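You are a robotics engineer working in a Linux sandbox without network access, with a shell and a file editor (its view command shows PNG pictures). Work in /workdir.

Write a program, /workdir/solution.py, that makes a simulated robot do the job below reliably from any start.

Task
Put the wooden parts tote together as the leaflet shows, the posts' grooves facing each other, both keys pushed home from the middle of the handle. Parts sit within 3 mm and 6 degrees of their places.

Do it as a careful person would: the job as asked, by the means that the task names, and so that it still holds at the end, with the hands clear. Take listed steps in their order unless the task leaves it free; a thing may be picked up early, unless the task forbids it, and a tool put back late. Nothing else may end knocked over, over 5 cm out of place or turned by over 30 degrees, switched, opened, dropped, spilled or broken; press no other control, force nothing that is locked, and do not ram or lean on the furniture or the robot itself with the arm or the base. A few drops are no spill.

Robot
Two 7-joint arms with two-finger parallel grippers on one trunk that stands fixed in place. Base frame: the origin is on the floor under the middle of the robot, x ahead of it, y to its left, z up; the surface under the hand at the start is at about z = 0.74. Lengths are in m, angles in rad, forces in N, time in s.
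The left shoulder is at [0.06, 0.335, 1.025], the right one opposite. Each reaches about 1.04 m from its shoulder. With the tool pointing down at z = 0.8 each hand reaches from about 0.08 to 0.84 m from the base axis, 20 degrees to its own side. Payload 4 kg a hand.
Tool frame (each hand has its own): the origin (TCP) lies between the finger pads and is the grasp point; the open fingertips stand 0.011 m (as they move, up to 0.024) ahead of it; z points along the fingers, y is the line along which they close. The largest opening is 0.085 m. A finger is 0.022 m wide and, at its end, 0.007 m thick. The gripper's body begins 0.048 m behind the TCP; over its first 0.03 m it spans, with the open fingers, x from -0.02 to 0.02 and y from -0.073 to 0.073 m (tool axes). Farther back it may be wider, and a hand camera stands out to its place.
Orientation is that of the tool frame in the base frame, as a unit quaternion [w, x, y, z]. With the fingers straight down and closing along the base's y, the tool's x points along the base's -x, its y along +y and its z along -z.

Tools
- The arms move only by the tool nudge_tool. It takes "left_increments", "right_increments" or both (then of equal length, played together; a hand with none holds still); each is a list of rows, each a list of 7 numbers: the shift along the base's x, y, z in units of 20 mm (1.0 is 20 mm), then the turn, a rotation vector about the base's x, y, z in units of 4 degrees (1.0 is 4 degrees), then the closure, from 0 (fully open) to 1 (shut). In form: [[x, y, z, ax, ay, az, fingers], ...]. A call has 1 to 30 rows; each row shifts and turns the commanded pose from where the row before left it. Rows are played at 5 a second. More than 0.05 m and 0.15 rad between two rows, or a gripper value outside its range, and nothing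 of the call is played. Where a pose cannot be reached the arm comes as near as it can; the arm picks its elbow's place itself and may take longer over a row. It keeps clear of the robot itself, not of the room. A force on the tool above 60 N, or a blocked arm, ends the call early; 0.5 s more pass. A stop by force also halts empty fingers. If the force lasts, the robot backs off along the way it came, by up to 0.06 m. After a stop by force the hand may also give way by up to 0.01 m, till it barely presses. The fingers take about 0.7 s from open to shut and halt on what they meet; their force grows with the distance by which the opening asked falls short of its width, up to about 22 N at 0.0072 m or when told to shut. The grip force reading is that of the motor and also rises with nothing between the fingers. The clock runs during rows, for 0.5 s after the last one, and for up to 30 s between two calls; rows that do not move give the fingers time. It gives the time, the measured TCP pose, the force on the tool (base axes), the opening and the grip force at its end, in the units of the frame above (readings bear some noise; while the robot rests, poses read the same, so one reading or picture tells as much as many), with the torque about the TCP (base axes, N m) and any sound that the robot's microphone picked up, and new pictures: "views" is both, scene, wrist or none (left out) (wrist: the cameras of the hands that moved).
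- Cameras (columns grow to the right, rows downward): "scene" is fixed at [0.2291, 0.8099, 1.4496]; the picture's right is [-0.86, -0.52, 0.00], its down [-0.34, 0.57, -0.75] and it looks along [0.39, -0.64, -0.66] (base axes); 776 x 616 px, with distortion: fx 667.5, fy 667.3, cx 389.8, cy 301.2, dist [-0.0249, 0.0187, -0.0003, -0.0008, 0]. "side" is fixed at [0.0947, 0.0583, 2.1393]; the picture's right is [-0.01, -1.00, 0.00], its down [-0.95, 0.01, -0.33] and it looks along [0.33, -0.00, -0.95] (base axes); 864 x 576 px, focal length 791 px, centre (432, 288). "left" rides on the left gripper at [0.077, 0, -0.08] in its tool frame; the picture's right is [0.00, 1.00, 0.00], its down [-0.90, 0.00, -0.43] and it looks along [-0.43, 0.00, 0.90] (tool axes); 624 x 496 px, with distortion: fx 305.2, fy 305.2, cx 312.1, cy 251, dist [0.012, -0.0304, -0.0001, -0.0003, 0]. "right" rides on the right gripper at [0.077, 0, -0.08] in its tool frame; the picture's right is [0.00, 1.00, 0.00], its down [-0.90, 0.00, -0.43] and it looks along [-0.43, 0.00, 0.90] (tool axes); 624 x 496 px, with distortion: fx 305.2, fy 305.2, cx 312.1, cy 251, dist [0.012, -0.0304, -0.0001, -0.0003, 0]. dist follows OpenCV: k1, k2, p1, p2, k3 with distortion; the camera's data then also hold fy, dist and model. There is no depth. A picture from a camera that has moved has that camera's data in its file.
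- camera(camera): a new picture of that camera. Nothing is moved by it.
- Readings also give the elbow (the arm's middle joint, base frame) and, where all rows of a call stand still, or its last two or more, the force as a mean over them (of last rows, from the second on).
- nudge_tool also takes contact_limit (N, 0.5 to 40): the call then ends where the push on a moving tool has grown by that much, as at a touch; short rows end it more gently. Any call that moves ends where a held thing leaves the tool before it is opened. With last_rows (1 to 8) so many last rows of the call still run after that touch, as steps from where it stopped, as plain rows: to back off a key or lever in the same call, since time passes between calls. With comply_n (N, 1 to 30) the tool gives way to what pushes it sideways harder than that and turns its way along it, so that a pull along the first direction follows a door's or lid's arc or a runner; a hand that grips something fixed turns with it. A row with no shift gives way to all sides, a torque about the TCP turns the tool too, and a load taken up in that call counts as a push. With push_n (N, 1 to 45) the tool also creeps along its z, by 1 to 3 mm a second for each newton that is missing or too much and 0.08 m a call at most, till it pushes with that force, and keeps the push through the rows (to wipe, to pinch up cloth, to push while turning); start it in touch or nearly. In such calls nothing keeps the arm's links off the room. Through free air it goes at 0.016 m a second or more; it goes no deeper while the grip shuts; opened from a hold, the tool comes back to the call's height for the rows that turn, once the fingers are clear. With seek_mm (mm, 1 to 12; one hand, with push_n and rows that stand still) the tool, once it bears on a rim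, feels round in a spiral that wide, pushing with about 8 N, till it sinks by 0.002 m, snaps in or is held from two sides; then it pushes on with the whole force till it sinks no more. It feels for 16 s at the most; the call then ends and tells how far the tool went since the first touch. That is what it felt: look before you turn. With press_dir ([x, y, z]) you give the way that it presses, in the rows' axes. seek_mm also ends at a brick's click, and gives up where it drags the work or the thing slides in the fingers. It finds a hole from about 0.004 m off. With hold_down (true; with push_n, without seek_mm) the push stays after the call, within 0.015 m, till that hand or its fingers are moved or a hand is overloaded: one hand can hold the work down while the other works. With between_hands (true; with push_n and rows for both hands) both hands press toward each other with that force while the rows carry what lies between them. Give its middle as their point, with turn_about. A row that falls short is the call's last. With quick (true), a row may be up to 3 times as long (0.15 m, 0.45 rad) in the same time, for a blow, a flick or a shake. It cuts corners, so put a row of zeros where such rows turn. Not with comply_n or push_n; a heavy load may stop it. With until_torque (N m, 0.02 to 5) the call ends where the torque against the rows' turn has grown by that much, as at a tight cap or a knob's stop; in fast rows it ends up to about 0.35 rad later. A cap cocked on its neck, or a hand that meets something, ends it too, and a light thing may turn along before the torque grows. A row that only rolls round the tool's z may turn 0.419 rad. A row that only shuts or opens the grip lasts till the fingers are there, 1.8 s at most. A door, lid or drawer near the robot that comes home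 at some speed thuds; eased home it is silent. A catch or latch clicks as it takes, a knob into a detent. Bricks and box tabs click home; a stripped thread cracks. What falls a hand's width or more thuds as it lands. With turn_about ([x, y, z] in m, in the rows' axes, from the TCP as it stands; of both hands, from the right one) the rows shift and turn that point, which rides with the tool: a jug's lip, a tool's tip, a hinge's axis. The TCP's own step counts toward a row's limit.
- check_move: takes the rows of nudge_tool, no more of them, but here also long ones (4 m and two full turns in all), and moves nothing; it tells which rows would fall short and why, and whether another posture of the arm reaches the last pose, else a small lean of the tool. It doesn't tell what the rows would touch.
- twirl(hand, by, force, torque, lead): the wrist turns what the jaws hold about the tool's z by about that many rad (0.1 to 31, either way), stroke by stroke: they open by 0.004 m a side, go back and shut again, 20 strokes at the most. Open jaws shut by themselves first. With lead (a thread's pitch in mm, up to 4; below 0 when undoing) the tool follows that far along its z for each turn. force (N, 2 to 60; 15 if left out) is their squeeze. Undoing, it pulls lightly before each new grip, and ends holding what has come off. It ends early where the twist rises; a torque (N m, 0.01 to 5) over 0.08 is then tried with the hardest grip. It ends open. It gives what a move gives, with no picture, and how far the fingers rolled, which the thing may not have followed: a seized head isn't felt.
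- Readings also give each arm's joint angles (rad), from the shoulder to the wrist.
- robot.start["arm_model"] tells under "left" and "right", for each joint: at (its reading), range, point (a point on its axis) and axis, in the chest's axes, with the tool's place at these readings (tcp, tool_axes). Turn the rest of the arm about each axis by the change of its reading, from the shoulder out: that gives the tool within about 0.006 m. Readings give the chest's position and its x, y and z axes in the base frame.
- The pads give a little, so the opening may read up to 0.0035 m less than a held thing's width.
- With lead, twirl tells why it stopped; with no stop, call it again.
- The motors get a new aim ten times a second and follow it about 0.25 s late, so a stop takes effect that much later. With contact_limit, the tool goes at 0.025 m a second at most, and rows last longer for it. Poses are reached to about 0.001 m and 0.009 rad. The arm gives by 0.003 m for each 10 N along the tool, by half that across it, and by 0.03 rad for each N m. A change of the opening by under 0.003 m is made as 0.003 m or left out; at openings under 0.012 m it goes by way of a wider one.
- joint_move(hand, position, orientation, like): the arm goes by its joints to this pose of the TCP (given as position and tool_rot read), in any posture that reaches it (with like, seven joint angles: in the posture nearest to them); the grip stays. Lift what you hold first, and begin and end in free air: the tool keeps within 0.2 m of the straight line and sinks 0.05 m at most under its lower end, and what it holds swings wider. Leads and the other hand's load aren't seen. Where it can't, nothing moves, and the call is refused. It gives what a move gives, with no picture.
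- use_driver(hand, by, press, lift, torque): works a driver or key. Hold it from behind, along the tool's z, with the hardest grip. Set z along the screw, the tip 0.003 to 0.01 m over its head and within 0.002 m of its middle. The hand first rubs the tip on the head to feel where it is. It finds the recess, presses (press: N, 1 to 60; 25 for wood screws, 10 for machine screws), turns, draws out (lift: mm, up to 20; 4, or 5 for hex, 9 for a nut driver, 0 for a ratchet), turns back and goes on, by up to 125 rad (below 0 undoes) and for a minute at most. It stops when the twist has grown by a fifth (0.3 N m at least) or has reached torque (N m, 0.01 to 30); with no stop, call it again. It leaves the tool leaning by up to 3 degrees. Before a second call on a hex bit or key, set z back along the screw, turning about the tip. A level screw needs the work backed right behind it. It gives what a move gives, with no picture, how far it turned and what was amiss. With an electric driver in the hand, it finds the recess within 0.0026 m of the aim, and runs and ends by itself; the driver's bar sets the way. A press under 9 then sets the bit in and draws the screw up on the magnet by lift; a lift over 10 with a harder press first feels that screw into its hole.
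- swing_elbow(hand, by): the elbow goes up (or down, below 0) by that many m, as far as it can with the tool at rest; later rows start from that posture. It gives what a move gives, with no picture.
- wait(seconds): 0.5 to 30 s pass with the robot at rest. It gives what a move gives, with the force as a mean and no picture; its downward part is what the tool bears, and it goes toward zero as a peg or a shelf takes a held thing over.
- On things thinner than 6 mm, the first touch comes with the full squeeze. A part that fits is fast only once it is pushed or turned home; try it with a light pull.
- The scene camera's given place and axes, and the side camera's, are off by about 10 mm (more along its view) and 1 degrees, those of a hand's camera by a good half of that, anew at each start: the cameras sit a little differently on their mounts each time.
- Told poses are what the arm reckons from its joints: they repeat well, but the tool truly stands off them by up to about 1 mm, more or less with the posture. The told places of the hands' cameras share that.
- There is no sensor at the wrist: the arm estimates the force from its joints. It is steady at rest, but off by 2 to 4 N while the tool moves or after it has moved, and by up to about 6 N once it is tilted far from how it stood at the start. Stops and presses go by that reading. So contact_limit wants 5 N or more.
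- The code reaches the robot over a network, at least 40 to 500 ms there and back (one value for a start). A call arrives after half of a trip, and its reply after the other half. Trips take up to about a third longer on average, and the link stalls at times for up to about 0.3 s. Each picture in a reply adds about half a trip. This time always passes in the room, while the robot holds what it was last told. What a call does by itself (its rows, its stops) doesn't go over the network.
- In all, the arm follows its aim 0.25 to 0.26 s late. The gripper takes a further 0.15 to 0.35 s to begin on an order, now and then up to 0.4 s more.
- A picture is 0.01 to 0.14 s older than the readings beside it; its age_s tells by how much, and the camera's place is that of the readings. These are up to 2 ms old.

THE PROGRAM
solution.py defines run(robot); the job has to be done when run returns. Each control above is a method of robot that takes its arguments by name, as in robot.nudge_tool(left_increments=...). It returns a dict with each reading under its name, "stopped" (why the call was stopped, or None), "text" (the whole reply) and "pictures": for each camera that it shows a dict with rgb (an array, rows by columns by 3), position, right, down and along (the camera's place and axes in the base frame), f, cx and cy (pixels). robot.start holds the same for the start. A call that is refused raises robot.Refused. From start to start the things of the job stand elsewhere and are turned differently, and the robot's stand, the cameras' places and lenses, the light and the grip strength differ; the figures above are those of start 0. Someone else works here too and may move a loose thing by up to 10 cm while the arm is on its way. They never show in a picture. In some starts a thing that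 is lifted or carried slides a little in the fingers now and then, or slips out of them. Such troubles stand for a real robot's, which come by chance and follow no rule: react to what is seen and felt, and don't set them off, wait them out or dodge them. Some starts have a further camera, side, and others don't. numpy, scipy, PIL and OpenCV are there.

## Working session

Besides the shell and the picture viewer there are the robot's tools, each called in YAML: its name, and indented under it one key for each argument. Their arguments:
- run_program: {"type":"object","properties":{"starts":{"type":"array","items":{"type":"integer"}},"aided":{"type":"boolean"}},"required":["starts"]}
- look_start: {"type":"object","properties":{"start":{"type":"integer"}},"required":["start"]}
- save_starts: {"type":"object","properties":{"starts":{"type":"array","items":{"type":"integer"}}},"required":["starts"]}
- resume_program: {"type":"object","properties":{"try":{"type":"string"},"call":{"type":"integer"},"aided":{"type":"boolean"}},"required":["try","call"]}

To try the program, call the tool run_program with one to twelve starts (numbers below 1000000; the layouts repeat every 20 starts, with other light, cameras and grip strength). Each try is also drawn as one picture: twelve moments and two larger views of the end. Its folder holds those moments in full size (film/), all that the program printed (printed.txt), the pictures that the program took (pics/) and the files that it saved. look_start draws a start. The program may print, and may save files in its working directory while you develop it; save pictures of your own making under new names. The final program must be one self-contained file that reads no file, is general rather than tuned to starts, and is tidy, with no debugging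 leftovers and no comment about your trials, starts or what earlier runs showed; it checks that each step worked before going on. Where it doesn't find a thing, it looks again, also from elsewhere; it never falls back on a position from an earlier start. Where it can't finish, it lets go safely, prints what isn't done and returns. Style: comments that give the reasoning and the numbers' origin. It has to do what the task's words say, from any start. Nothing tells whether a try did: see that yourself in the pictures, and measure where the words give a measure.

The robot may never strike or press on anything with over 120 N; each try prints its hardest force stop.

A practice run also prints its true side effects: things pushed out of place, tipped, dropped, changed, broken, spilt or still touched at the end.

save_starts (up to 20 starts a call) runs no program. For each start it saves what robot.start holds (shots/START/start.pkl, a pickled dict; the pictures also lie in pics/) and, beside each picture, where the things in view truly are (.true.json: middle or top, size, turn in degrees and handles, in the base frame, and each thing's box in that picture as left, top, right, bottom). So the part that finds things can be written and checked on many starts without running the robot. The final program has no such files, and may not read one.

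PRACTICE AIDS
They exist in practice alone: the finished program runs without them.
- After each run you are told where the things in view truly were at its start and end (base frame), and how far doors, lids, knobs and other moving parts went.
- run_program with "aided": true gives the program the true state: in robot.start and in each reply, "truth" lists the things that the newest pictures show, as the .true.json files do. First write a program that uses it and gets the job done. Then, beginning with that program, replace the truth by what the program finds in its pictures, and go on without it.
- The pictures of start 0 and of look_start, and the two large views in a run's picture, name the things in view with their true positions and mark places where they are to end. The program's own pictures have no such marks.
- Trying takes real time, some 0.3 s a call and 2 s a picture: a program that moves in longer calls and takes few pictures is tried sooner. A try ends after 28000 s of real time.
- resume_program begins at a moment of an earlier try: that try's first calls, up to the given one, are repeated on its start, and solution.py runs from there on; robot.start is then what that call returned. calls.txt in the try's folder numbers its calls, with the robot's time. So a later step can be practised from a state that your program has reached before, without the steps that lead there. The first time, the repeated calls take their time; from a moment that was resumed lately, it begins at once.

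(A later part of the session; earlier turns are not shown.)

```bash
cd /workdir && cat src/10_kit.py && cat src/00_geometry.py
```

```text
# ---------------------------------------------------------------- the kit
# All sizes are measured on the kit.  A part's origin is the middle of its underside and its
# length runs along y.  The kit's origin is on the mat, under the middle of the tote's base,
# with x away from the robot.

PALE, WALNUT, BLUE, MAT, UNKNOWN = range(5)
TABLE_Z = 740
BOARD = 14            # the thickness of the board that the kit is laid out on
BASE_SIZE = np.array([164, 254])
FLOOR = 18            # the top of the base
CORNER = (60, 105)    # the posts' places on the base
POST_TOP = 94         # a post's shoulder; its dowel stands 13 mm higher
SIGNS = (1, -1)


def base_shape():
    sockets = [rectangle(i * CORNER[0], j * CORNER[1], 22.5, 22.5) for i in SIGNS for j in SIGNS]
    groove = rectangle(0, 0, 6.6, 184.7)
    outline = rectangle(0, 0, *BASE_SIZE)
    edges = join(prism([outline], 0, FLOOR), prism(sockets, 4, FLOOR), prism([groove], 11.5, FLOOR)).edges
    solid = join(prism([outline, groove] + sockets, 0, FLOOR), prism([outline], 0, 4), prism([groove], 0, 11.5))
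    return solid.with_edges(edges)


def post_shape():
    """The grooves face +x and +y."""
    s, g, d = 10.9, 3.65, 4.6
    outline = [(-s, -s), (s, -s), (s, -g), (d, -g), (d, g), (s, g), (s, s), (g, s), (g, d), (-g, d), (-g, s), (-s, s)]
    return join(prism([outline], 0, POST_TOP), prism([circle(0, 0, 8)], POST_TOP, 107).with_edges())


def long_divider_shape():
    slots = [(y + u, z) for y in (51, 0, -51)
             for u, z in ((4.8, 65.9), (3.5, 63.2), (3.5, 35.5), (-3.5, 35.5), (-3.5, 63.2), (-4.8, 65.9))]
    end = [(92, 0), (92, 6.5), (101.4, 6.5), (101.4, 65.9)]
    return sheet([end + slots + [(-u, v) for u, v in end[::-1]]], 5.8)


def rail_shape():
    bar = box(0, 0, 21.8, 236, 0, 8.9)
    rims = [prism([circle(0, j * CORNER[1], 9.1, 12)], 0, 8.9).edges[1::3] for j in SIGNS]
    return bar.with_edges(np.concatenate([bar.edges] + rims))


def key_shape():
    """The shank points along +y, flush with the underside; the origin is under the head's face."""
    return join(box(0, -6.3, 15.7, 12.6, 0, 15.8), prism([mirrored([(3.8, 0), (3.8, 21), (2.6, 25.2)])], 0, 7.6))


Kind = namedtuple('Kind', 'name shape colour')
BASE = Kind('base', base_shape(), PALE)
POST = Kind('post', post_shape(), WALNUT)
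LONG = Kind('long divider', long_divider_shape(), PALE)
END = Kind('end panel', sheet([mirrored([(54.4, 0), (54.4, 78.8), (45.1, 78.8), (19, 138), (10.9, 138),
                                         (10.9, 166.9), (9.5, 169.9)]), rectangle(0, 154.5, 9.4, 10.2)], 5.8), PALE)
SIDE = Kind('side panel', sheet([rectangle(0, 39.4, 198.8, 78.8)], 5.8), BLUE)
SHORT = Kind('short divider', sheet([mirrored([(3.6, 31), (3.6, 2.7), (4.9, 0), (56.3, 0), (56.3, 59.5)])], 5.8), PALE)
RAIL = Kind('top rail', rail_shape(), WALNUT)
HANDLE = Kind('handle', prism([rectangle(0, 0, 36, 264)] + [rectangle(0, j * CORNER[1], 23, 7.1) for j in SIGNS], 0, 12), PALE)
KEY = Kind('key', key_shape(), WALNUT)

# Where the board's racks hold the parts: x, y and z, and for a panel how far from its middle
# the two pairs of blocks stand that keep it upright.
RACKED = [(POST, -130, -190 - 60 * i, 0, None) for i in range(4)] + [
    (LONG, 100, 285, 0, 70), (END, 100, -205, 0, 35), (END, 100, -345, 0, 35),
    (SIDE, 45, 285, 0, 70), (SIDE, -10, 285, 0, 70),
    (SHORT, 35, -205, 0, 35), (SHORT, 35, -345, 0, 35), (SHORT, -30, -205, 0, 35),
    (RAIL, -80, 285, 8, None), (RAIL, -140, 285, 8, None), (HANDLE, -155, 0, 8, None)]


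def fixture_shape():
    """All the pale wood that is fixed to the board: stops, bearers, blocks and the posts' rack."""
    stops = [box(i * 88, j * 76.2, 9.7, 39.7, 0, 7.8) for i in SIGNS for j in SIGNS]
    stops += [box(0, j * 133, 39.7, 9.7, 0, 7.8) for j in SIGNS]
    bearers = [box(x, y + j * 70, length, 7.7, 0, 7.8)
               for x, y, length in ((-155, 0, 49.7), (-110, 285, 99.5)) for j in SIGNS]
    blocks = [box(x + i * 8.5, y + j * spread, 10, 15.5, 0, 13.6)
              for _, x, y, _, spread in RACKED if spread for i in SIGNS for j in SIGNS]
    holes = [rectangle(x, y, 24, 24) for kind, x, y, _, _ in RACKED if kind is POST]
    return join(*stops, *bearers, *blocks, prism([rectangle(-130, -280, 40, 220)] + holes, 0, 10))


FIXTURES = Kind('fixtures', fixture_shape(), PALE)
# The mat's own rim is too close to the board's for its edges to be told apart.
GREEN_MAT = Kind('mat', box(-23.6, 0, 343, 814, -BOARD, 0).with_edges(), MAT)
RIM = Kind('board', box(-23.6, 0, 349, 820, -BOARD, -0.5).with_edges(), PALE)

# What the arms keep out of besides the kit: the table, the wall beyond the board's right end,
# the tool rack on that wall, and the cloth in the corner.
ROOM = join(box(300, 0, 1200, 2400, -200, -BOARD), box(0, -770, 2000, 200, -200, 1200),
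            box(-730, -635, 600, 70, 350, 900), box(330, -540, 230, 240, -BOARD, 40))
SURROUNDINGS = Kind('room', ROOM.with_edges(), UNKNOWN)
# The leaflet is a card of 422 x 304 mm that leans back at 61 degrees on an easel.  The origin is its foot's middle.
WEDGE = prism([[(0, 0), (210, 0), (147.4, 265.9)]], -211, 211).at(turn(X, 90))
EASEL = Kind('easel', WEDGE.with_edges(), UNKNOWN)
CARD = Kind('leaflet', WEDGE.with_edges(WEDGE.edges[[2, 6, 7, 8]]), UNKNOWN)


def middle_of(kind):
    return (kind.shape.corners.min((0, 1)) + kind.shape.corners.max((0, 1))) / 2


class Thing:
    """A part or a piece of the board.  Its pose is the product of a chain of links."""

    def __init__(self, kind, *links):
        self.kind, self.links = kind, links
        self.seat = None
        self.grooves = np.zeros(4)      # of a post: what the views so far say of each side
        self.portraits = []             # of the easel: views that show the leaflet's print

    @property
    def pose(self):
        return chained(self.links)

    @property
    def solid(self):
        return self.kind.shape.at(self.pose)

    @property
    def own(self):
        """The link that moves this thing alone."""
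        return [link for link in self.links if link.play.any()][-1]


# ---------------------------------------------------------------- the hands' shape

WIDEST = 85.2
PAD_LENGTH, PAD_WIDTH = 37.5, 22
# The camera's nominal place in the tool's frame; its z looks ahead, x is the picture's right.
CAMERA = frame((77, 0, -80), np.array([-0.903, 0, -0.431]), np.array([-0.431, 0, 0.903]))


def fingertip(gap):
    """How far the tips stand ahead of the TCP: they swing on 57 mm links, from 11 to 24 mm."""
    return np.sqrt(57.15 ** 2 - (gap / 2 - 5) ** 2) - 32.9


@functools.cache
def hand_shape(gap):
    """The gripper, its camera and the wrist's end, in the tool's frame, for an opening in whole mm."""
    g, tip = gap / 2, fingertip(gap)
    knuckle = np.array([58, -66]) + np.array([8, -22]) * gap / WIDEST
    pad = [(g, tip), (g + 7.5, tip), (g + 9, tip - 22), (g + 14, tip - PAD_LENGTH), (g, tip - PAD_LENGTH)]
    follower = [(g + 1, tip - PAD_LENGTH), (g + 14, tip - 34), (g + 31, tip - 44), (g + 31, tip - 54), (g + 1, tip - 51)]
    inner = [(g + 1, tip - 44), (g + 14, tip - 50), (21, -96), (6, -90)]
    outer = [(g + 22, tip - 52), (g + 32, tip - 46), knuckle + (6, 3), knuckle + (4, -8), (30, -104), (30, -88), knuckle - (9, 0)]
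    finger = join(sheet([pad], PAD_WIDTH), sheet([follower], 28), sheet([inner], 39), sheet([[tuple(p) for p in outer]], 16))
    return join(finger, finger.at(turn(Z, 180)), box(0, 0, 40, 44, -84, -52), prism([circle(0, 0, 80)], -142, -82),
                box(65, 0, 62, 30, -122, -82), box(-42, 0, 24, 26, -120, -82),
                prism([circle(0, 0, 94)], -230, -142), box(55, 0, 70, 94, -185, -140)).with_edges()
"""Builds the wooden parts tote in the leaflet's order, with two arms.

The kit is known as a set of solids.  The hands' cameras are calibrated on it, and every
part is found, and then set into its joint, by fitting the edges of those solids to the
pictures: one hand carries the part while the other holds its camera on the joint.

Lengths are in mm.  A pose is a 4 x 4 matrix; unless said otherwise, in the robot's base frame.
"""
import functools
import itertools
from collections import namedtuple

import cv2
import numpy as np
from scipy.spatial import cKDTree
from scipy.spatial.transform import Rotation

inv, norm = np.linalg.inv, np.linalg.norm
X, Y, Z = np.eye(3)
SAME = np.eye(4)


class Trouble(Exception):
    """A step went wrong; the message says how."""


class Impasse(Exception):
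    """Nothing is left to try."""


# ---------------------------------------------------------------- poses

def unit(v):
    return v / np.maximum(norm(v, axis=-1, keepdims=True), 1e-12)


def twist(v):
    """The pose made of a shift v[:3] and a rotation vector v[3:]."""
    pose = np.eye(4)
    pose[:3, :3] = cv2.Rodrigues(np.array(v[3:], float))[0]
    pose[:3, 3] = v[:3]
    return pose


def untwist(pose):
    return np.r_[pose[:3, 3], Rotation.from_matrix(pose[:3, :3]).as_rotvec()]


def shift(x=0, y=0, z=0):
    pose = np.eye(4)
    pose[:3, 3] = x, y, z
    return pose


def turn(axis, degrees, about=(0, 0, 0)):
    pose = twist(np.r_[0, 0, 0, unit(axis) * np.radians(degrees)])
    pose[:3, 3] = about - pose[:3, :3] @ about
    return pose


def frame(origin, y, z):
    """The pose with the given z axis and a y axis as near as can be to the given one."""
    pose = shift(*origin)
    x = unit(np.cross(y, z))
    pose[:3, :3] = np.c_[x, np.cross(unit(z), x), unit(z)]
    return pose


def carry(pose, points):
    return np.asarray(points) @ pose[:3, :3].T + pose[:3, 3]


def apart(a, b):
    """How far two poses are from each other, in mm and in degrees."""
    v = untwist(inv(a) @ b)
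    return norm(v[:3]), np.degrees(norm(v[3:]))


def line(a, b, step=25, angle=7):
    """Evenly spaced poses from a (left out) to b."""
    length, degrees = apart(a, b)
    n = int(max(1, np.ceil(length / step), np.ceil(degrees / angle)))
    v = untwist(inv(a) @ b)
    return [a @ twist(v * k / n) for k in range(1, n + 1)]


# ---------------------------------------------------------------- solids

class Shape:
    """Edges, to be seen in pictures; convex blocks and points along their edges, to keep clear of.

    A block has eight corners and three pairs of opposite faces.  A face is a plane
    (n, d) with n . p + d > 0 outside.
    """

    def __init__(self, edges, corners, faces, points):
        self.edges = np.reshape(edges, (-1, 2, 3))
        self.corners = np.reshape(corners, (-1, 8, 3))
        self.faces = np.reshape(faces, (-1, 6, 4))
        self.points = np.reshape(points, (-1, 3))

    def at(self, pose):
        return Shape(carry(pose, self.edges), carry(pose, self.corners), self.faces @ inv(pose), carry(pose, self.points))

    def with_edges(self, edges=()):
        return Shape(edges, self.corners, self.faces, self.points)

    def grown(self, by):
        """The blocks alone, each of their faces moved outward."""
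        corners = self.corners + 1.7 * by * unit(self.corners - self.corners.mean(1, keepdims=True))
        return Shape([], corners, self.faces - (0, 0, 0, by), self.points)

    def bounds(self):
        return self.corners.min(1), self.corners.max(1)

    def distance(self, points, horizon):
        """Each point's distance from the blocks (below 0 inside), up to the horizon."""
        low, high = self.bounds
        out = np.full(len(points), float(horizon))
        blocks = np.flatnonzero(((points.max(0) > low - horizon) & (points.min(0) < high + horizon)).all(1))
        near = np.ones((len(points), len(blocks)), bool)
        for k in range(3):
            near &= points[:, k, None] > low[blocks, k] - horizon
            near &= points[:, k, None] < high[blocks, k] + horizon
        i, j = np.nonzero(near)
        faces = self.faces[blocks[j]]
        out_by = np.einsum('nfk,nk->nf', faces[..., :3], points[i]) + faces[..., 3]
        out_by = np.maximum(out_by[:, ::2], out_by[:, 1::2])
        np.minimum.at(out, i, norm(np.maximum(out_by, 0), axis=1) + np.minimum(out_by.max(1), 0))
        return out


def join(*shapes):
    return Shape(*(np.concatenate([getattr(s, name) for s in shapes]) for name in ('edges', 'corners', 'faces', 'points')))


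def prism(loops, low, high):
    """The outline loops[0] in x and y, less the holes loops[1:], from z = low to high."""
    sides = [(a, b) for loop in loops for a, b in zip(loop, loop[1:] + loop[:1])]
    edges = [e for a, b in sides
             for e in ([(*a, low), (*b, low)], [(*a, high), (*b, high)], [(*a, low), (*a, high)])]
    corners, faces = [], []
    levels = sorted({round(y, 6) for loop in loops for _, y in loop})
    # Between two levels that have a corner on them the outline falls into trapezoids.
    for y0, y1 in zip(levels, levels[1:]):
        middle = (y0 + y1) / 2
        cuts = []
        for a, b in sides:
            if (a[1] - middle) * (b[1] - middle) < 0:
                slope = (b[0] - a[0]) / (b[1] - a[1])
                cuts.append((a[0] + slope * (middle - a[1]), slope))
        cuts.sort()
        for (x0, k0), (x1, k1) in zip(cuts[::2], cuts[1::2]):
            corners.append([(x + k * (y - middle), y, z)
                            for x, k in ((x0, k0), (x1, k1)) for y in (y0, y1) for z in (low, high)])
            planes = np.array([[-1, k0, 0, x0 - k0 * middle], [1, -k1, 0, k1 * middle - x1],
                               [0, -1, 0, y0], [0, 1, 0, -y1], [0, 0, -1, low], [0, 0, 1, -high]])
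            faces.append(planes / norm(planes[:, :3], axis=1, keepdims=True))
    # With points 6 mm apart along the edges, no panel is thin enough to pass between them.
    points = np.concatenate([np.linspace(a, b, int(norm(np.subtract(b, a)) / 6) + 2) for a, b in edges])
    return Shape(edges, corners, faces, np.unique(points.round(3), axis=0))


def rectangle(x, y, width, length):
    return [(x + i * width / 2, y + j * length / 2) for i, j in ((-1, -1), (1, -1), (1, 1), (-1, 1))]


def circle(x, y, diameter, sides=8):
    angles = (np.arange(sides) + 0.5) * 2 * np.pi / sides
    radius = diameter / 2 / np.cos(np.pi / sides)
    return [(x + radius * np.cos(a), y + radius * np.sin(a)) for a in angles]


def mirrored(half):
    return half + [(-u, v) for u, v in half[::-1]]


def box(x, y, width, length, low, high):
    return prism([rectangle(x, y, width, length)], low, high)


def sheet(loops, thickness):
    """A plate with its outline in y and z, and its thickness along x."""
    return prism(loops, -thickness / 2, thickness / 2).at(frame((0, 0, 0), Z, X))


def clearance(moving, pose, fixed, horizon):
    """The gap between two shapes, the first at a pose.  Where two polyhedra meet, an edge of
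    one enters the other, so it is enough to try the edges of each against the other."""
    mine = carry(pose, moving.points)
    near = ((fixed.points > mine.min(0) - horizon) & (fixed.points < mine.max(0) + horizon)).all(1)
    gap = fixed.distance(mine, horizon).min()
    if near.any():
        gap = min(gap, moving.distance(carry(inv(pose), fixed.points[near]), horizon).min())
    return gap


class Link:
    """One step in a chain of poses: where it should be, how far it may be off (one standard
    deviation, in mm and degrees along its own axes), and how far it was last seen to be off."""

    def __init__(self, home, play=(0,) * 6):
        self.set(home, play)

    def set(self, home, play=(0,) * 6):
        self.put(home)
        self.play = np.r_[play[:3], np.radians(play[3:])]

    def put(self, home):
        self.home, self.slack = home, np.zeros(6)

    @property
    def pose(self):
        return self.home @ twist(self.slack)


def chained(links):
    return functools.reduce(np.matmul, [link.pose for link in links], SAME)
```

```bash
cd /workdir && sed -n 1,400p src/50_job.py
```

```text
# ---------------------------------------------------------------- the leaflet

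class Seat:
    """A part's place in the tote, in the base's frame.

    The part goes in along `way` (in its own frame) by `stroke`.  It first meets the things of the
    kind `host` at its `joints`.  `play` is how loosely it sits once it is in.
    """

    def __init__(self, kind, pose, stroke, host, joints, play, way=-Z):
        self.kind, self.pose, self.stroke, self.host, self.play, self.way = kind, pose, stroke, host, play, way
        self.joints = np.array(joints, float)
        self.part = self.started = None
        self.steps = self.pushes = 0

    def poses(self):
        """All but the posts and keys fit either way round."""
        return [self.pose] if self.kind in (POST, KEY) else [self.pose, self.pose @ turn(Z, 180)]


def ends(y):
    return [(0, j * y, 0) for j in SIGNS]


def leaflet():
    """The seats of steps 2 to 9; the first step, the base, lies ready.  Within a step, the far seats come first."""
    x, y = CORNER
    across, panel_play = turn(Z, 90), (0.6, 0.5, 0.1, 0.1, 0.8, 0.3)
    return [
        # Each post is turned so that its grooves face its two neighbours.
        *(Seat(POST, shift(i * x, j * y, 4) @ turn(Z, yaw), 14, BASE, [(11, 11, 0), (-11, -11, 0)], (0.3, 0.3, 0.1, 0.5, 0.5, 0.6))
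          for i, j, yaw in ((1, 1, 180), (1, -1, 90), (-1, 1, -90), (-1, -1, 0))),
        Seat(LONG, shift(z=11.5), 6.5, BASE, ends(92), (0.3, 0.4, 0.1, 0.05, 0.6, 0.2)),
        *(Seat(END, shift(0, j * y, FLOOR) @ across, 80, POST, ends(54), panel_play) for j in SIGNS),
        *(Seat(SIDE, shift(i * x, 0, FLOOR), 80, POST, ends(99), panel_play) for i in SIGNS),
        *(Seat(SHORT, shift(0, 51 * j, FLOOR) @ across, 79, SIDE, ends(56), (0.5, 0.5, 0.1, 0.1, 0.8, 1)) for j in (1, -1, 0)),
        *(Seat(RAIL, shift(i * x, 0, 4 + POST_TOP), 13, POST, ends(y), (0.8, 0.8, 0.15, 0.1, 0.4, 0.3)) for i in SIGNS),
        Seat(HANDLE, shift(z=156), 32, END, ends(y), (0.8, 1.5, 0.2, 0.1, 0.5, 0.3)),
        # A key goes outward from the handle's middle, till its head lies against the tenon.
        *(Seat(KEY, turn(Z, yaw) @ shift(0, y - 2.9, 168), 25.2, END, [(3.8, 25, 4), (-3.8, 25, 4)], (0.8, 2, 0.6, 1, 1, 2), Y)
          for yaw in (0, 180))]


# ---------------------------------------------------------------- holds

# How each kind is held to be set in: the axis along which the fingers close, the part's width there,
# the spot (x, y), how low the pads' lowest corner comes, and how much less that hold is liked.
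HOLDS = {
    POST: [(X, 22, (0, 0), 66, 0), (Y, 22, (0, 0), 66, 0)],
    LONG: [(X, 6, (0, y), 38, abs(y) / 15) for y in (0, 25, -25)],
    END: [(X, 6, (0, 0), 140, 0), (Y, 22, (0, 0), 141, 0.5), *((X, 6, (0, j * 32), 86, 2) for j in SIGNS)],
    SIDE: [(X, 6, (0, y), 50, abs(y) / 15) for y in (0, 25, -25)],
    # The long divider crosses a short one's middle.
    SHORT: [(X, 6, (0, j * y), 41, y / 60) for y in (19, 25, 30, 35, 39) for j in SIGNS],
    RAIL: [(X, 22, (0, 0), -4, 0)],
    HANDLE: [(X, 36, (0, 0), -4, 0)],
    # The pads stay behind the head's face, which comes to lie against the tenon; the more so, the more they are tilted.
    KEY: [(X, 15.7, (0, -13.3 - back), 3, back / 4) for back in (0, 1.5, 4.2)]}

TILTS = (0, 12, -12, 24, -24, 35, -35, 45, -45)
SPARES = (20, 10, 5)      # the fingers open this much wider than a part to take it, as room allows
AJAR = 12                 # and this much to let go
HOVER = 45                # over a part or a seat, before the hand comes straight down


def grasps(kind):
    """The holds of a kind at each tilt.  A tilt about the closing axis keeps the pads flat on the part."""
    for (axis, width, spot, lowest, cost), side, tilt in itertools.product(HOLDS[kind], SIGNS, TILTS):
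        angle = np.radians(tilt)
        height = lowest + PAD_MIDDLE * np.cos(angle) + PAD_WIDTH / 2 * abs(np.sin(angle))
        tool = frame((*spot, height), side * axis, -Z) @ turn(Y, tilt) @ shift(z=PAD_MIDDLE - fingertip(width))
        yield Grasp(tool, width, cost + (tilt / 40) ** 2, FIRM)


def opened(width, spare):
    return hand_shape(round(min(width + spare, WIDEST)))


def way_off(tool):
    """The way by which the open fingers leave a part: upward between the pads, or backward if these lie nearly level."""
    return unit(Z - tool[:3, 1] * tool[2, 1]) if abs(tool[2, 1]) < 0.7 else -tool[:3, 2]


def deepest_hold(part, facing, strip, others, everything):
    """The hold on a strip of a part's surface that goes as deep as the things around it allow, or None.
    The strip is as wide as a pad, and given in a frame that faces as the tool is to."""
    tips = strip[:, 2].min() + 26
    while (held := strip[strip[:, 2] < tips]).size:
        low, high = held[:, 1].min(), held[:, 1].max()
        pads = held[held[:, 1] < low + 0.6], held[held[:, 1] > high - 0.6]
        area, width = GRAIN ** 2 * min(map(len, pads)), high - low
        tool, lack = facing @ shift(0, (low + high) / 2, tips - fingertip(min(width, WIDEST))), 3
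        if width < WIDEST - SPARES[-1] and area >= 30 and norm((pads[0].mean(0) - pads[1].mean(0))[::2]) < 4:
            lack = 1.3 - clearance(opened(width, SPARES[-1]), tool, everything, 2)
            lack = lack if lack > 0 else 1.3 - clearance(opened(width, 0), tool, others, 2)
            if lack <= 0:
                # A small patch, far from the part's middle, lets the part turn under its own weight.
                lever = norm(pads[0].mean(0)[::2] - carry(inv(facing) @ part.pose, middle_of(part.kind))[::2])
                return Grasp(inv(part.pose) @ tool, width, 1 + tool[2, 2] + (40 + lever) / area, area)
        tips -= (lack + 0.3) / max(-facing[2, 2], 0.4)
    return None


def loose_grasps(part, others):
    """Holds on any two opposite faces of a part, from above or aslant, all along it."""
    points, everything = carry(part.pose, surface(part.kind)[0]), join(others, part.solid)
    step = min(12, np.ptp(points, axis=0).max() / 7)
    axes = [axis for axis in part.pose[:3, :3].T if abs(axis[2]) < 0.97]
    for closing, side, tilt in itertools.product(axes, SIGNS, range(-75, 76, 15)):
        facing = frame(points.mean(0), side * closing, closing * closing[2] - Z) @ turn(Y, tilt)
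        local = carry(inv(facing), points)
        for x in np.arange(local[:, 0].min() - 4, local[:, 0].max() + 5, step) if facing[2, 2] < -0.2 else ():
            strip = local[abs(local[:, 0] - x) < PAD_WIDTH / 2] - x * X
            if grasp := deepest_hold(part, facing @ shift(x), strip, others, everything):
                yield grasp


# ---------------------------------------------------------------- planning

Take = namedtuple('Take', 'hand part grasp')
# The hand lets go `early`, by so many mm, where it has no room to take the part all the way.
Plan = namedtuple('Plan', 'hand part grasp seat pose early', defaults=[0])


class Planner(Cell):
    """Chooses hands and holds."""

    def short_of(self, seat, pose, by):
        """Where a part is when it has `by` still to go to its seat, if all sits where it should.  A key
        is kept 0.8 mm over the handle, in the middle of the room that the tenon's hole leaves it."""
        return self.base.pose @ pose @ shift(*-by * seat.way + 0.8 * Z * (seat.kind is KEY))

    @staticmethod
    def pick_poses(take):
        """The tool over the part, on it, and with the part lifted a little."""
        tool = take.part.pose @ take.grasp.tool
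        return take.hand.leaned(shift(*HOVER * way_off(tool)) @ tool), tool, shift(z=18) @ tool

    def place_poses(self, plan):
        """The tool over the seat, with the part about to enter, with it home, and drawn back."""
        hand, _, grasp, seat, pose, early = plan
        entry, home = (self.short_of(seat, pose, by) @ grasp.tool for by in (seat.stroke + 12, early))
        return hand.leaned(shift(z=18) @ entry), entry, home, hand.leaned(shift(z=HOVER + 10) @ home)

    def takes(self, parts):
        """All ways to take one of the parts that an arm can reach, each with its cost."""
        options = []
        for part in parts:
            loose = loose_grasps(part, self.obstacles(part)) if part.own.play[2] > 1 else []
            for grasp, hand in itertools.product([*grasps(part.kind), *loose], self.hands):
                take = Take(hand, part, grasp)
                if (part.pose @ grasp.tool)[2, 2] < -0.2:
                    tools = self.pick_poses(take)
                    strain = hand.strain(np.array(tools)).max() + hand.dislike(tools[0])
                    options.append((strain + grasp.cost + norm(part.pose[:2, 3] - hand.shoulder[:2]) / 400, take))
        return sorted((option for option in options if option[0] < np.inf), key=lambda option: option[0])

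    def plans(self, takes, seat):
        """Those of the takes that hold firmly and with which the hand also reaches a seat, the easiest first."""
        options = []
        takes = [(cost, take) for cost, take in takes if take.grasp.area >= FIRM * (0.3 if seat.kind is KEY else 1)]
        for (cost, take), pose in itertools.product(takes, seat.poses()):
            plan = Plan(*take, seat, pose)
            options.append((cost + 1.5 * take.hand.strain(np.array(self.place_poses(plan))).max(), plan))
        return [plan for cost, plan in sorted(options, key=lambda option: option[0]) if cost < np.inf]

    def spare(self, take):
        """By how much the fingers can open to come down on a part; 0 if they can't come down on it."""
        hand, part, grasp = take[:3]
        over, on, _ = self.pick_poses(Take(hand, part, grasp))
        way, everything = [over] + line(over, on, 8), join(self.obstacles(part), part.solid)
        return next((spare for spare in SPARES if self.is_clear(hand, opened(grasp.width, spare), way, everything, 1.2)), 0)

    def can_place(self, plan, margin=2):
        hand, part, grasp = plan[:3]
        above, entry, home, away = self.place_poses(plan)
        others, seated = self.obstacles(part), part.kind.shape.at(home @ inv(grasp.tool))
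        return (self.is_clear(hand, opened(grasp.width, 0), line(above, entry, 8) + line(entry, home, 8), others, margin)
                and self.is_clear(hand, opened(grasp.width, AJAR), [home] + line(home, away, 8), join(others, seated), margin))

    def can_carry(self, take, goal):
        """Whether a route leads from where a part now is to a tool pose, with the other arm parked."""
        hand, part, grasp = take[:3]
        shape = join(opened(grasp.width, 0), part.kind.shape.at(inv(grasp.tool)))
        parked = self.other(hand).body(self.parking(self.other(hand))).grown(25)
        start = self.lifted(shape, part.pose @ grasp.tool, self.obstacles(part))
        return bool(self.route(hand, shape, start, goal, join(self.obstacles(part), parked), hand.posture(start).roll))

    def placings(self, part, seat, hands):
        """The plans by which the hands could set a part in, once they had it."""
        takes = [(grasp.cost, Take(hand, part, grasp)) for hand in hands for grasp in grasps(part.kind)]
        return filter(self.can_place, self.plans(takes, seat))

    def meetings(self, take, placings):
        """Poses in front of the robot to which a part can be carried, each with a plan by which the other
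        hand takes it over there and sets it in."""
        giver, part, grasp = take
        taker, held, obstacles = self.other(giver), opened(grasp.width, AJAR), self.obstacles(part)
        turns = np.tile(SAME, (600, 1, 1))
        turns[:, :3, :3] = Rotation.random(len(turns), np.random.default_rng(0)).as_matrix()
        places = [shift(x, self.kit.pose[1, 3] + y, TABLE_Z + 330) for x in (400, 480) for y in (-100, 0, 100)]
        poses = np.concatenate([place @ turns @ shift(*-grasp.tool[:3, 3]) for place in places])
        giving = giver.strain(poses @ grasp.tool)
        for plan in placings:
            wide = opened(plan.grasp.width, SPARES[0])
            way = [plan.grasp.tool @ shift(z=-back) for back in range(0, 61, 10)]
            if plan.hand is taker and all(clearance(wide, tool, join(held.at(grasp.tool), part.kind.shape), 5) >= 5 for tool in way):
                strains = giving + np.maximum(*(taker.strain(poses @ tool) for tool in way[::6]))
                for k in np.argsort(strains)[:min(8, (strains < 1).sum())]:
                    gives, takes = poses[k] @ grasp.tool, [poses[k] @ tool for tool in way]
                    if (self.is_clear(giver, held, [gives], obstacles, 30) and self.is_clear(taker, wide, takes, obstacles, 30)
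                            and taker.arm_clearance(takes, giver.body(gives)) > 30 and self.can_carry(take, gives)):
                        yield poses[k], plan
                        break

    def stagings(self, take, placings, rest):
        """Poses on the bare mat, with a given side down, in which a key can be laid to be taken anew.  If it is
        upright, one of the placings must be able to take it from there."""
        hand, part, grasp = take
        if (rest @ grasp.tool)[2, 2] > -0.55:
            return
        obstacles = self.obstacles(part)
        spots = carry(self.kit.pose, [(x, y, 0) for x in range(-150, 111, 20) for y in range(-380, 381, 20)])
        # Nothing within 40 mm of a spot is as much as 7 mm high, so the fingers have room all round.
        standing = self.obstacles(part, *(thing for thing in self.board if thing.kind in (GREEN_MAT, RIM, SURROUNDINGS)))
        spots = spots[standing.distance(spots, 40) >= 40]
        lying = shift(z=0.5 - carry(rest, part.kind.shape.points)[:, 2].min()) @ rest
        poses = np.array([shift(*spot) @ turn(Z, yaw) @ lying for spot in spots for yaw in range(0, 360, 30)])

        def strains(arm, tool):
            return np.maximum(arm.strain(poses @ tool), arm.strain(shift(z=HOVER) @ poses @ tool))
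        onward = np.array([strains(plan.hand, plan.grasp.tool) + 0.1 * rank for rank, plan in enumerate(placings)])
        costs = strains(hand, grasp.tool) + (onward.min(0) if rest is SAME else strains(hand, inv(rest) @ turn(X, 180)))
        for k in np.argsort(costs)[:min(12, (costs < 3).sum())]:
            laid = Thing(part.kind, Link(poses[k]))
            tool = poses[k] @ grasp.tool
            if (all(self.is_clear(hand, opened(grasp.width, spare), [tool, shift(z=HOVER) @ tool], obstacles, 1) for spare in (0, AJAR))
                    and (rest is not SAME or self.spare(placings[onward[:, k].argmin()]._replace(part=laid)))
                    and self.can_carry(take, shift(z=HOVER) @ tool)):
                yield poses[k]

    def detours(self, takes, seat):
        """Where no hold serves both to take a part and to set it in: a take, a pose to carry the part to, and the
        plan of the hand that takes it over there, or None if it is laid down.  A key that isn't
        upright and can't be handed over is laid on its back or a side, to be turned farther next time."""
        takes = list(itertools.islice(takes, 40 if seat.kind is KEY else 120))
        if takes:
            placings = list(self.placings(takes[0].part, seat, self.hands))
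            rests = resting_turns()[:4] if seat.kind is KEY and placings else []
            for rest in rests[:1] + [None] + rests[1:]:
                for take in takes:
                    if rest is None:
                        yield from ((take, pose, plan) for pose, plan in self.meetings(take, placings))
                    else:
                        yield from ((take, pose, None) for pose in self.stagings(take, placings, rest))

    def first_take(self, parts, seat):
        """The easiest way to take one of the parts so that it can be set in, at once or by a detour; or None."""
        takes = self.takes(parts)
        for plan in self.plans(takes, seat):
            if self.can_place(plan) and self.spare(plan) and self.can_carry(plan, self.place_poses(plan)[0]):
                return Take(*plan[:3])
        for part in parts[::-1]:
            for take, _, _ in self.detours((take for _, take in takes if take.part is part and self.spare(take)), seat):
                return take
        return None


# ---------------------------------------------------------------- the job

MOST_STEPS = 30           # at one seat, before the job is given up; two to four do when all goes well
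STUCK_PLAY = (1, 1, 3, 3, 2, 1)     # a part that hasn't gone home is still guided by its joints
HOME_WITHIN = 2.8, 5      # mm and degrees; the task allows 3 and 6
GROOVE_LEAN = 16          # degrees; so far the long divider can fall over in its groove
TENON, KEY_HEAD = 6, 13   # their thicknesses as the fingers read them
KEY_TIP = 3.5             # how far a key goes in before it binds


class Job(Planner):
    def __init__(self, robot):
        super().__init__(robot)
        self.seats = leaflet()
        self.groove, self.crossing = (next(seat for seat in self.seats if seat.kind is kind) for kind in (LONG, SHORT))
        self.preparations = [self.find_kit, self.survey, self.find_leaflet]
        self.origin, self.mishaps_before = None, 0      # as the held part was taken up

    # ---- taking a part

    def confirm(self, part, hand):
        """Looks at a part from just above it.  Someone may have moved it."""
        before, views = part.pose, self.look(hand)
        in_sight = fit(views, self.things)[part].expected > 12
        #DEV log('  pick look', part.own.slack[:3].round(2), np.degrees(part.own.slack[3:]).round(2), 'arm', hand.link.slack[:3].round(2))
        if part.kind is POST and read_grooves(views, self.things, part):
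            raise Trouble("the post's grooves face another way")
        length, degrees = apart(before, part.pose)
        if in_sight and borne_out(views, self.things, part) < 0.5 or length > 4 or degrees > 8:
            self.lose(part)
            raise Trouble(f'the {part.kind.name} is not where it was')

    def close_on(self, take, tool):
        """Slides the open fingers over a part and shuts them.  Where that fails they are drawn back."""
        hand, part, grasp = take[:3]
        start, gap = hand.tool, hand.gap
        if not hand.move(*line(hand.tool, tool, 6), contact_limit=8):
            hand.set_gap(0)
            if -PAD_GIVE < hand.gap - grasp.width < 2:
                return True
            hand.set_gap(gap)
        hand.move(start)
        return False

    def pick(self, take):
        hand, part, grasp = take
        over, on, _ = self.pick_poses(take)
        self.travel(hand, over, min(grasp.width + self.spare(take), WIDEST), [on])
        self.confirm(part, hand)
        if not self.close_on(take, hand.reading_for(hand.link.pose, part.pose @ grasp.tool)):
            self.lose(part)
            raise Trouble(f'the fingers missed the {part.kind.name}')
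        self.origin, self.mishaps_before = part.pose, len(hand.mishaps)
        hand.hold(part, grasp)
        self.rise(hand)

    def observe(self, part, eyes):
        """Looks at a held part and at the tote.  The part may have slid or turned between the pads."""
        views, start = self.look(*eyes), part.own.pose
        slides = np.array([(x, 0, z, 0, np.radians(tilt), 0) for x in range(-8, 9) for z in range(-8, 17)
                           for tilt in np.arange(-8, 8.1, 0.8)])

        def trial(guess):
            part.own.home, part.own.slack = part.own.home @ guess, part.own.slack * (0, 1, 0, 1, 0, 1)
            slide, gain = vote(views, self.things, part, slides)
            if gain > 5:
                part.own.home = part.own.home @ twist(slide)
            #DEV log('   slide', slide[[0, 2]], np.degrees(slide[4]).round(1), round(gain), level=2)

        trial(SAME)
        fit(views, self.things)
        share = borne_out(views, self.things, part)
        if share < 0.55:
            results = []
            for x, tilt in itertools.product((0, 15, -15), range(-45, 46, 15)):
                part.own.put(start)
                trial(shift(x) @ turn(Y, tilt))
                found, expected = fit(views, self.things, only=part)[part]
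                results.append((2 * found - expected, part.own.pose))
            part.own.put(max(results, key=lambda result: result[0])[1])
            fit(views, self.things)
            share = borne_out(views, self.things, part)
        #DEV log('  observe', round(share, 2), 'moved', untwist(inv(start) @ part.own.pose)[:3].round(1), np.degrees(untwist(inv(start) @ part.own.pose)[3:]).round(1), 'base', self.base.own.slack[:2].round(2))
        if share < 0.4:
            part.own.put(start)
            raise Trouble(f'the {part.kind.name} is not in the fingers as it was')
        # A slide within the pads' plane is for good; across it, the pads still hold the part as they did.
        part.own.home = part.own.home @ twist(part.own.slack * (1, 0, 1, 0, 1, 0))
        part.own.slack = part.own.slack * (0, 1, 0, 1, 0, 1)
        return views

    def hand_over(self, giver, pose, plan):
        """Passes a part to the other hand, at a pose in front of the robot."""
        part, taker = giver.load, plan.hand
        #DEV log('HANDOVER', giver.name, plan.grasp.tool[:3, 3].round(), plan.grasp.tool[:3, 2].round(2))
        self.park(taker)
        self.travel(giver, pose @ giver.grasp.tool)
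        taker.set_gap(plan.grasp.width + SPARES[0])
        self.follow(taker, self.way_to(taker, part.pose @ plan.grasp.tool @ shift(z=-60), True))
        self.observe(part, self.hands)
        if apart(pose, part.pose)[0] > 10 or apart(pose, part.pose)[1] > 8:
            raise Trouble(f'the {part.kind.name} has turned in the fingers')
        taker.move(taker.reading_for(taker.link.pose, part.pose @ plan.grasp.tool @ shift(z=-45)))
        if not self.close_on(plan, taker.reading_for(taker.link.pose, part.pose @ plan.grasp.tool)):
            raise Trouble(f'the {taker.name} hand missed the {part.kind.name}')
        giver.load = None
        taker.hold(part, plan.grasp)
        giver.set_gap(min(giver.width + AJAR, WIDEST))
        giver.move(*line(giver.tool, giver.tool @ shift(z=-50), 10))

    def lay_down(self, hand, pose):
        """Lowers a held part to a pose, or till it touches, and lets go."""
        part = hand.load
        #DEV log('LAY', hand.name, (inv(self.kit.pose) @ pose)[:3, 3].round(), 'up', pose[2, :3].round(2))
        tool = hand.reading_for(part.pose, pose)
        self.travel(hand, shift(z=HOVER - 6) @ self.lifted(self.in_hand(hand), tool, self.obstacles()))
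        hand.move(*line(hand.tool, shift(z=8) @ tool, 5), *line(shift(z=8) @ tool, tool, 2), contact_limit=6)
        hand.load = None
        part.links = self.kit, Link(inv(self.kit.pose) @ pose, LOOSE_PLAY)
        if apart(hand.tool, tool)[0] > 3:
            self.lose(part)
        hand.set_gap(min(hand.width + AJAR, WIDEST))
        hand.move(hand.leaned(shift(*HOVER * way_off(tool)) @ hand.tool))

    # ---- setting it in

    def hosts(self, seat, pose):
        """Each joint's point at the moment of entry, and the thing that it enters."""
        points = carry(self.short_of(seat, pose, seat.stroke), seat.joints)
        built = [thing for thing in self.things if thing.kind is seat.host and (thing.seat or thing is self.base)]
```

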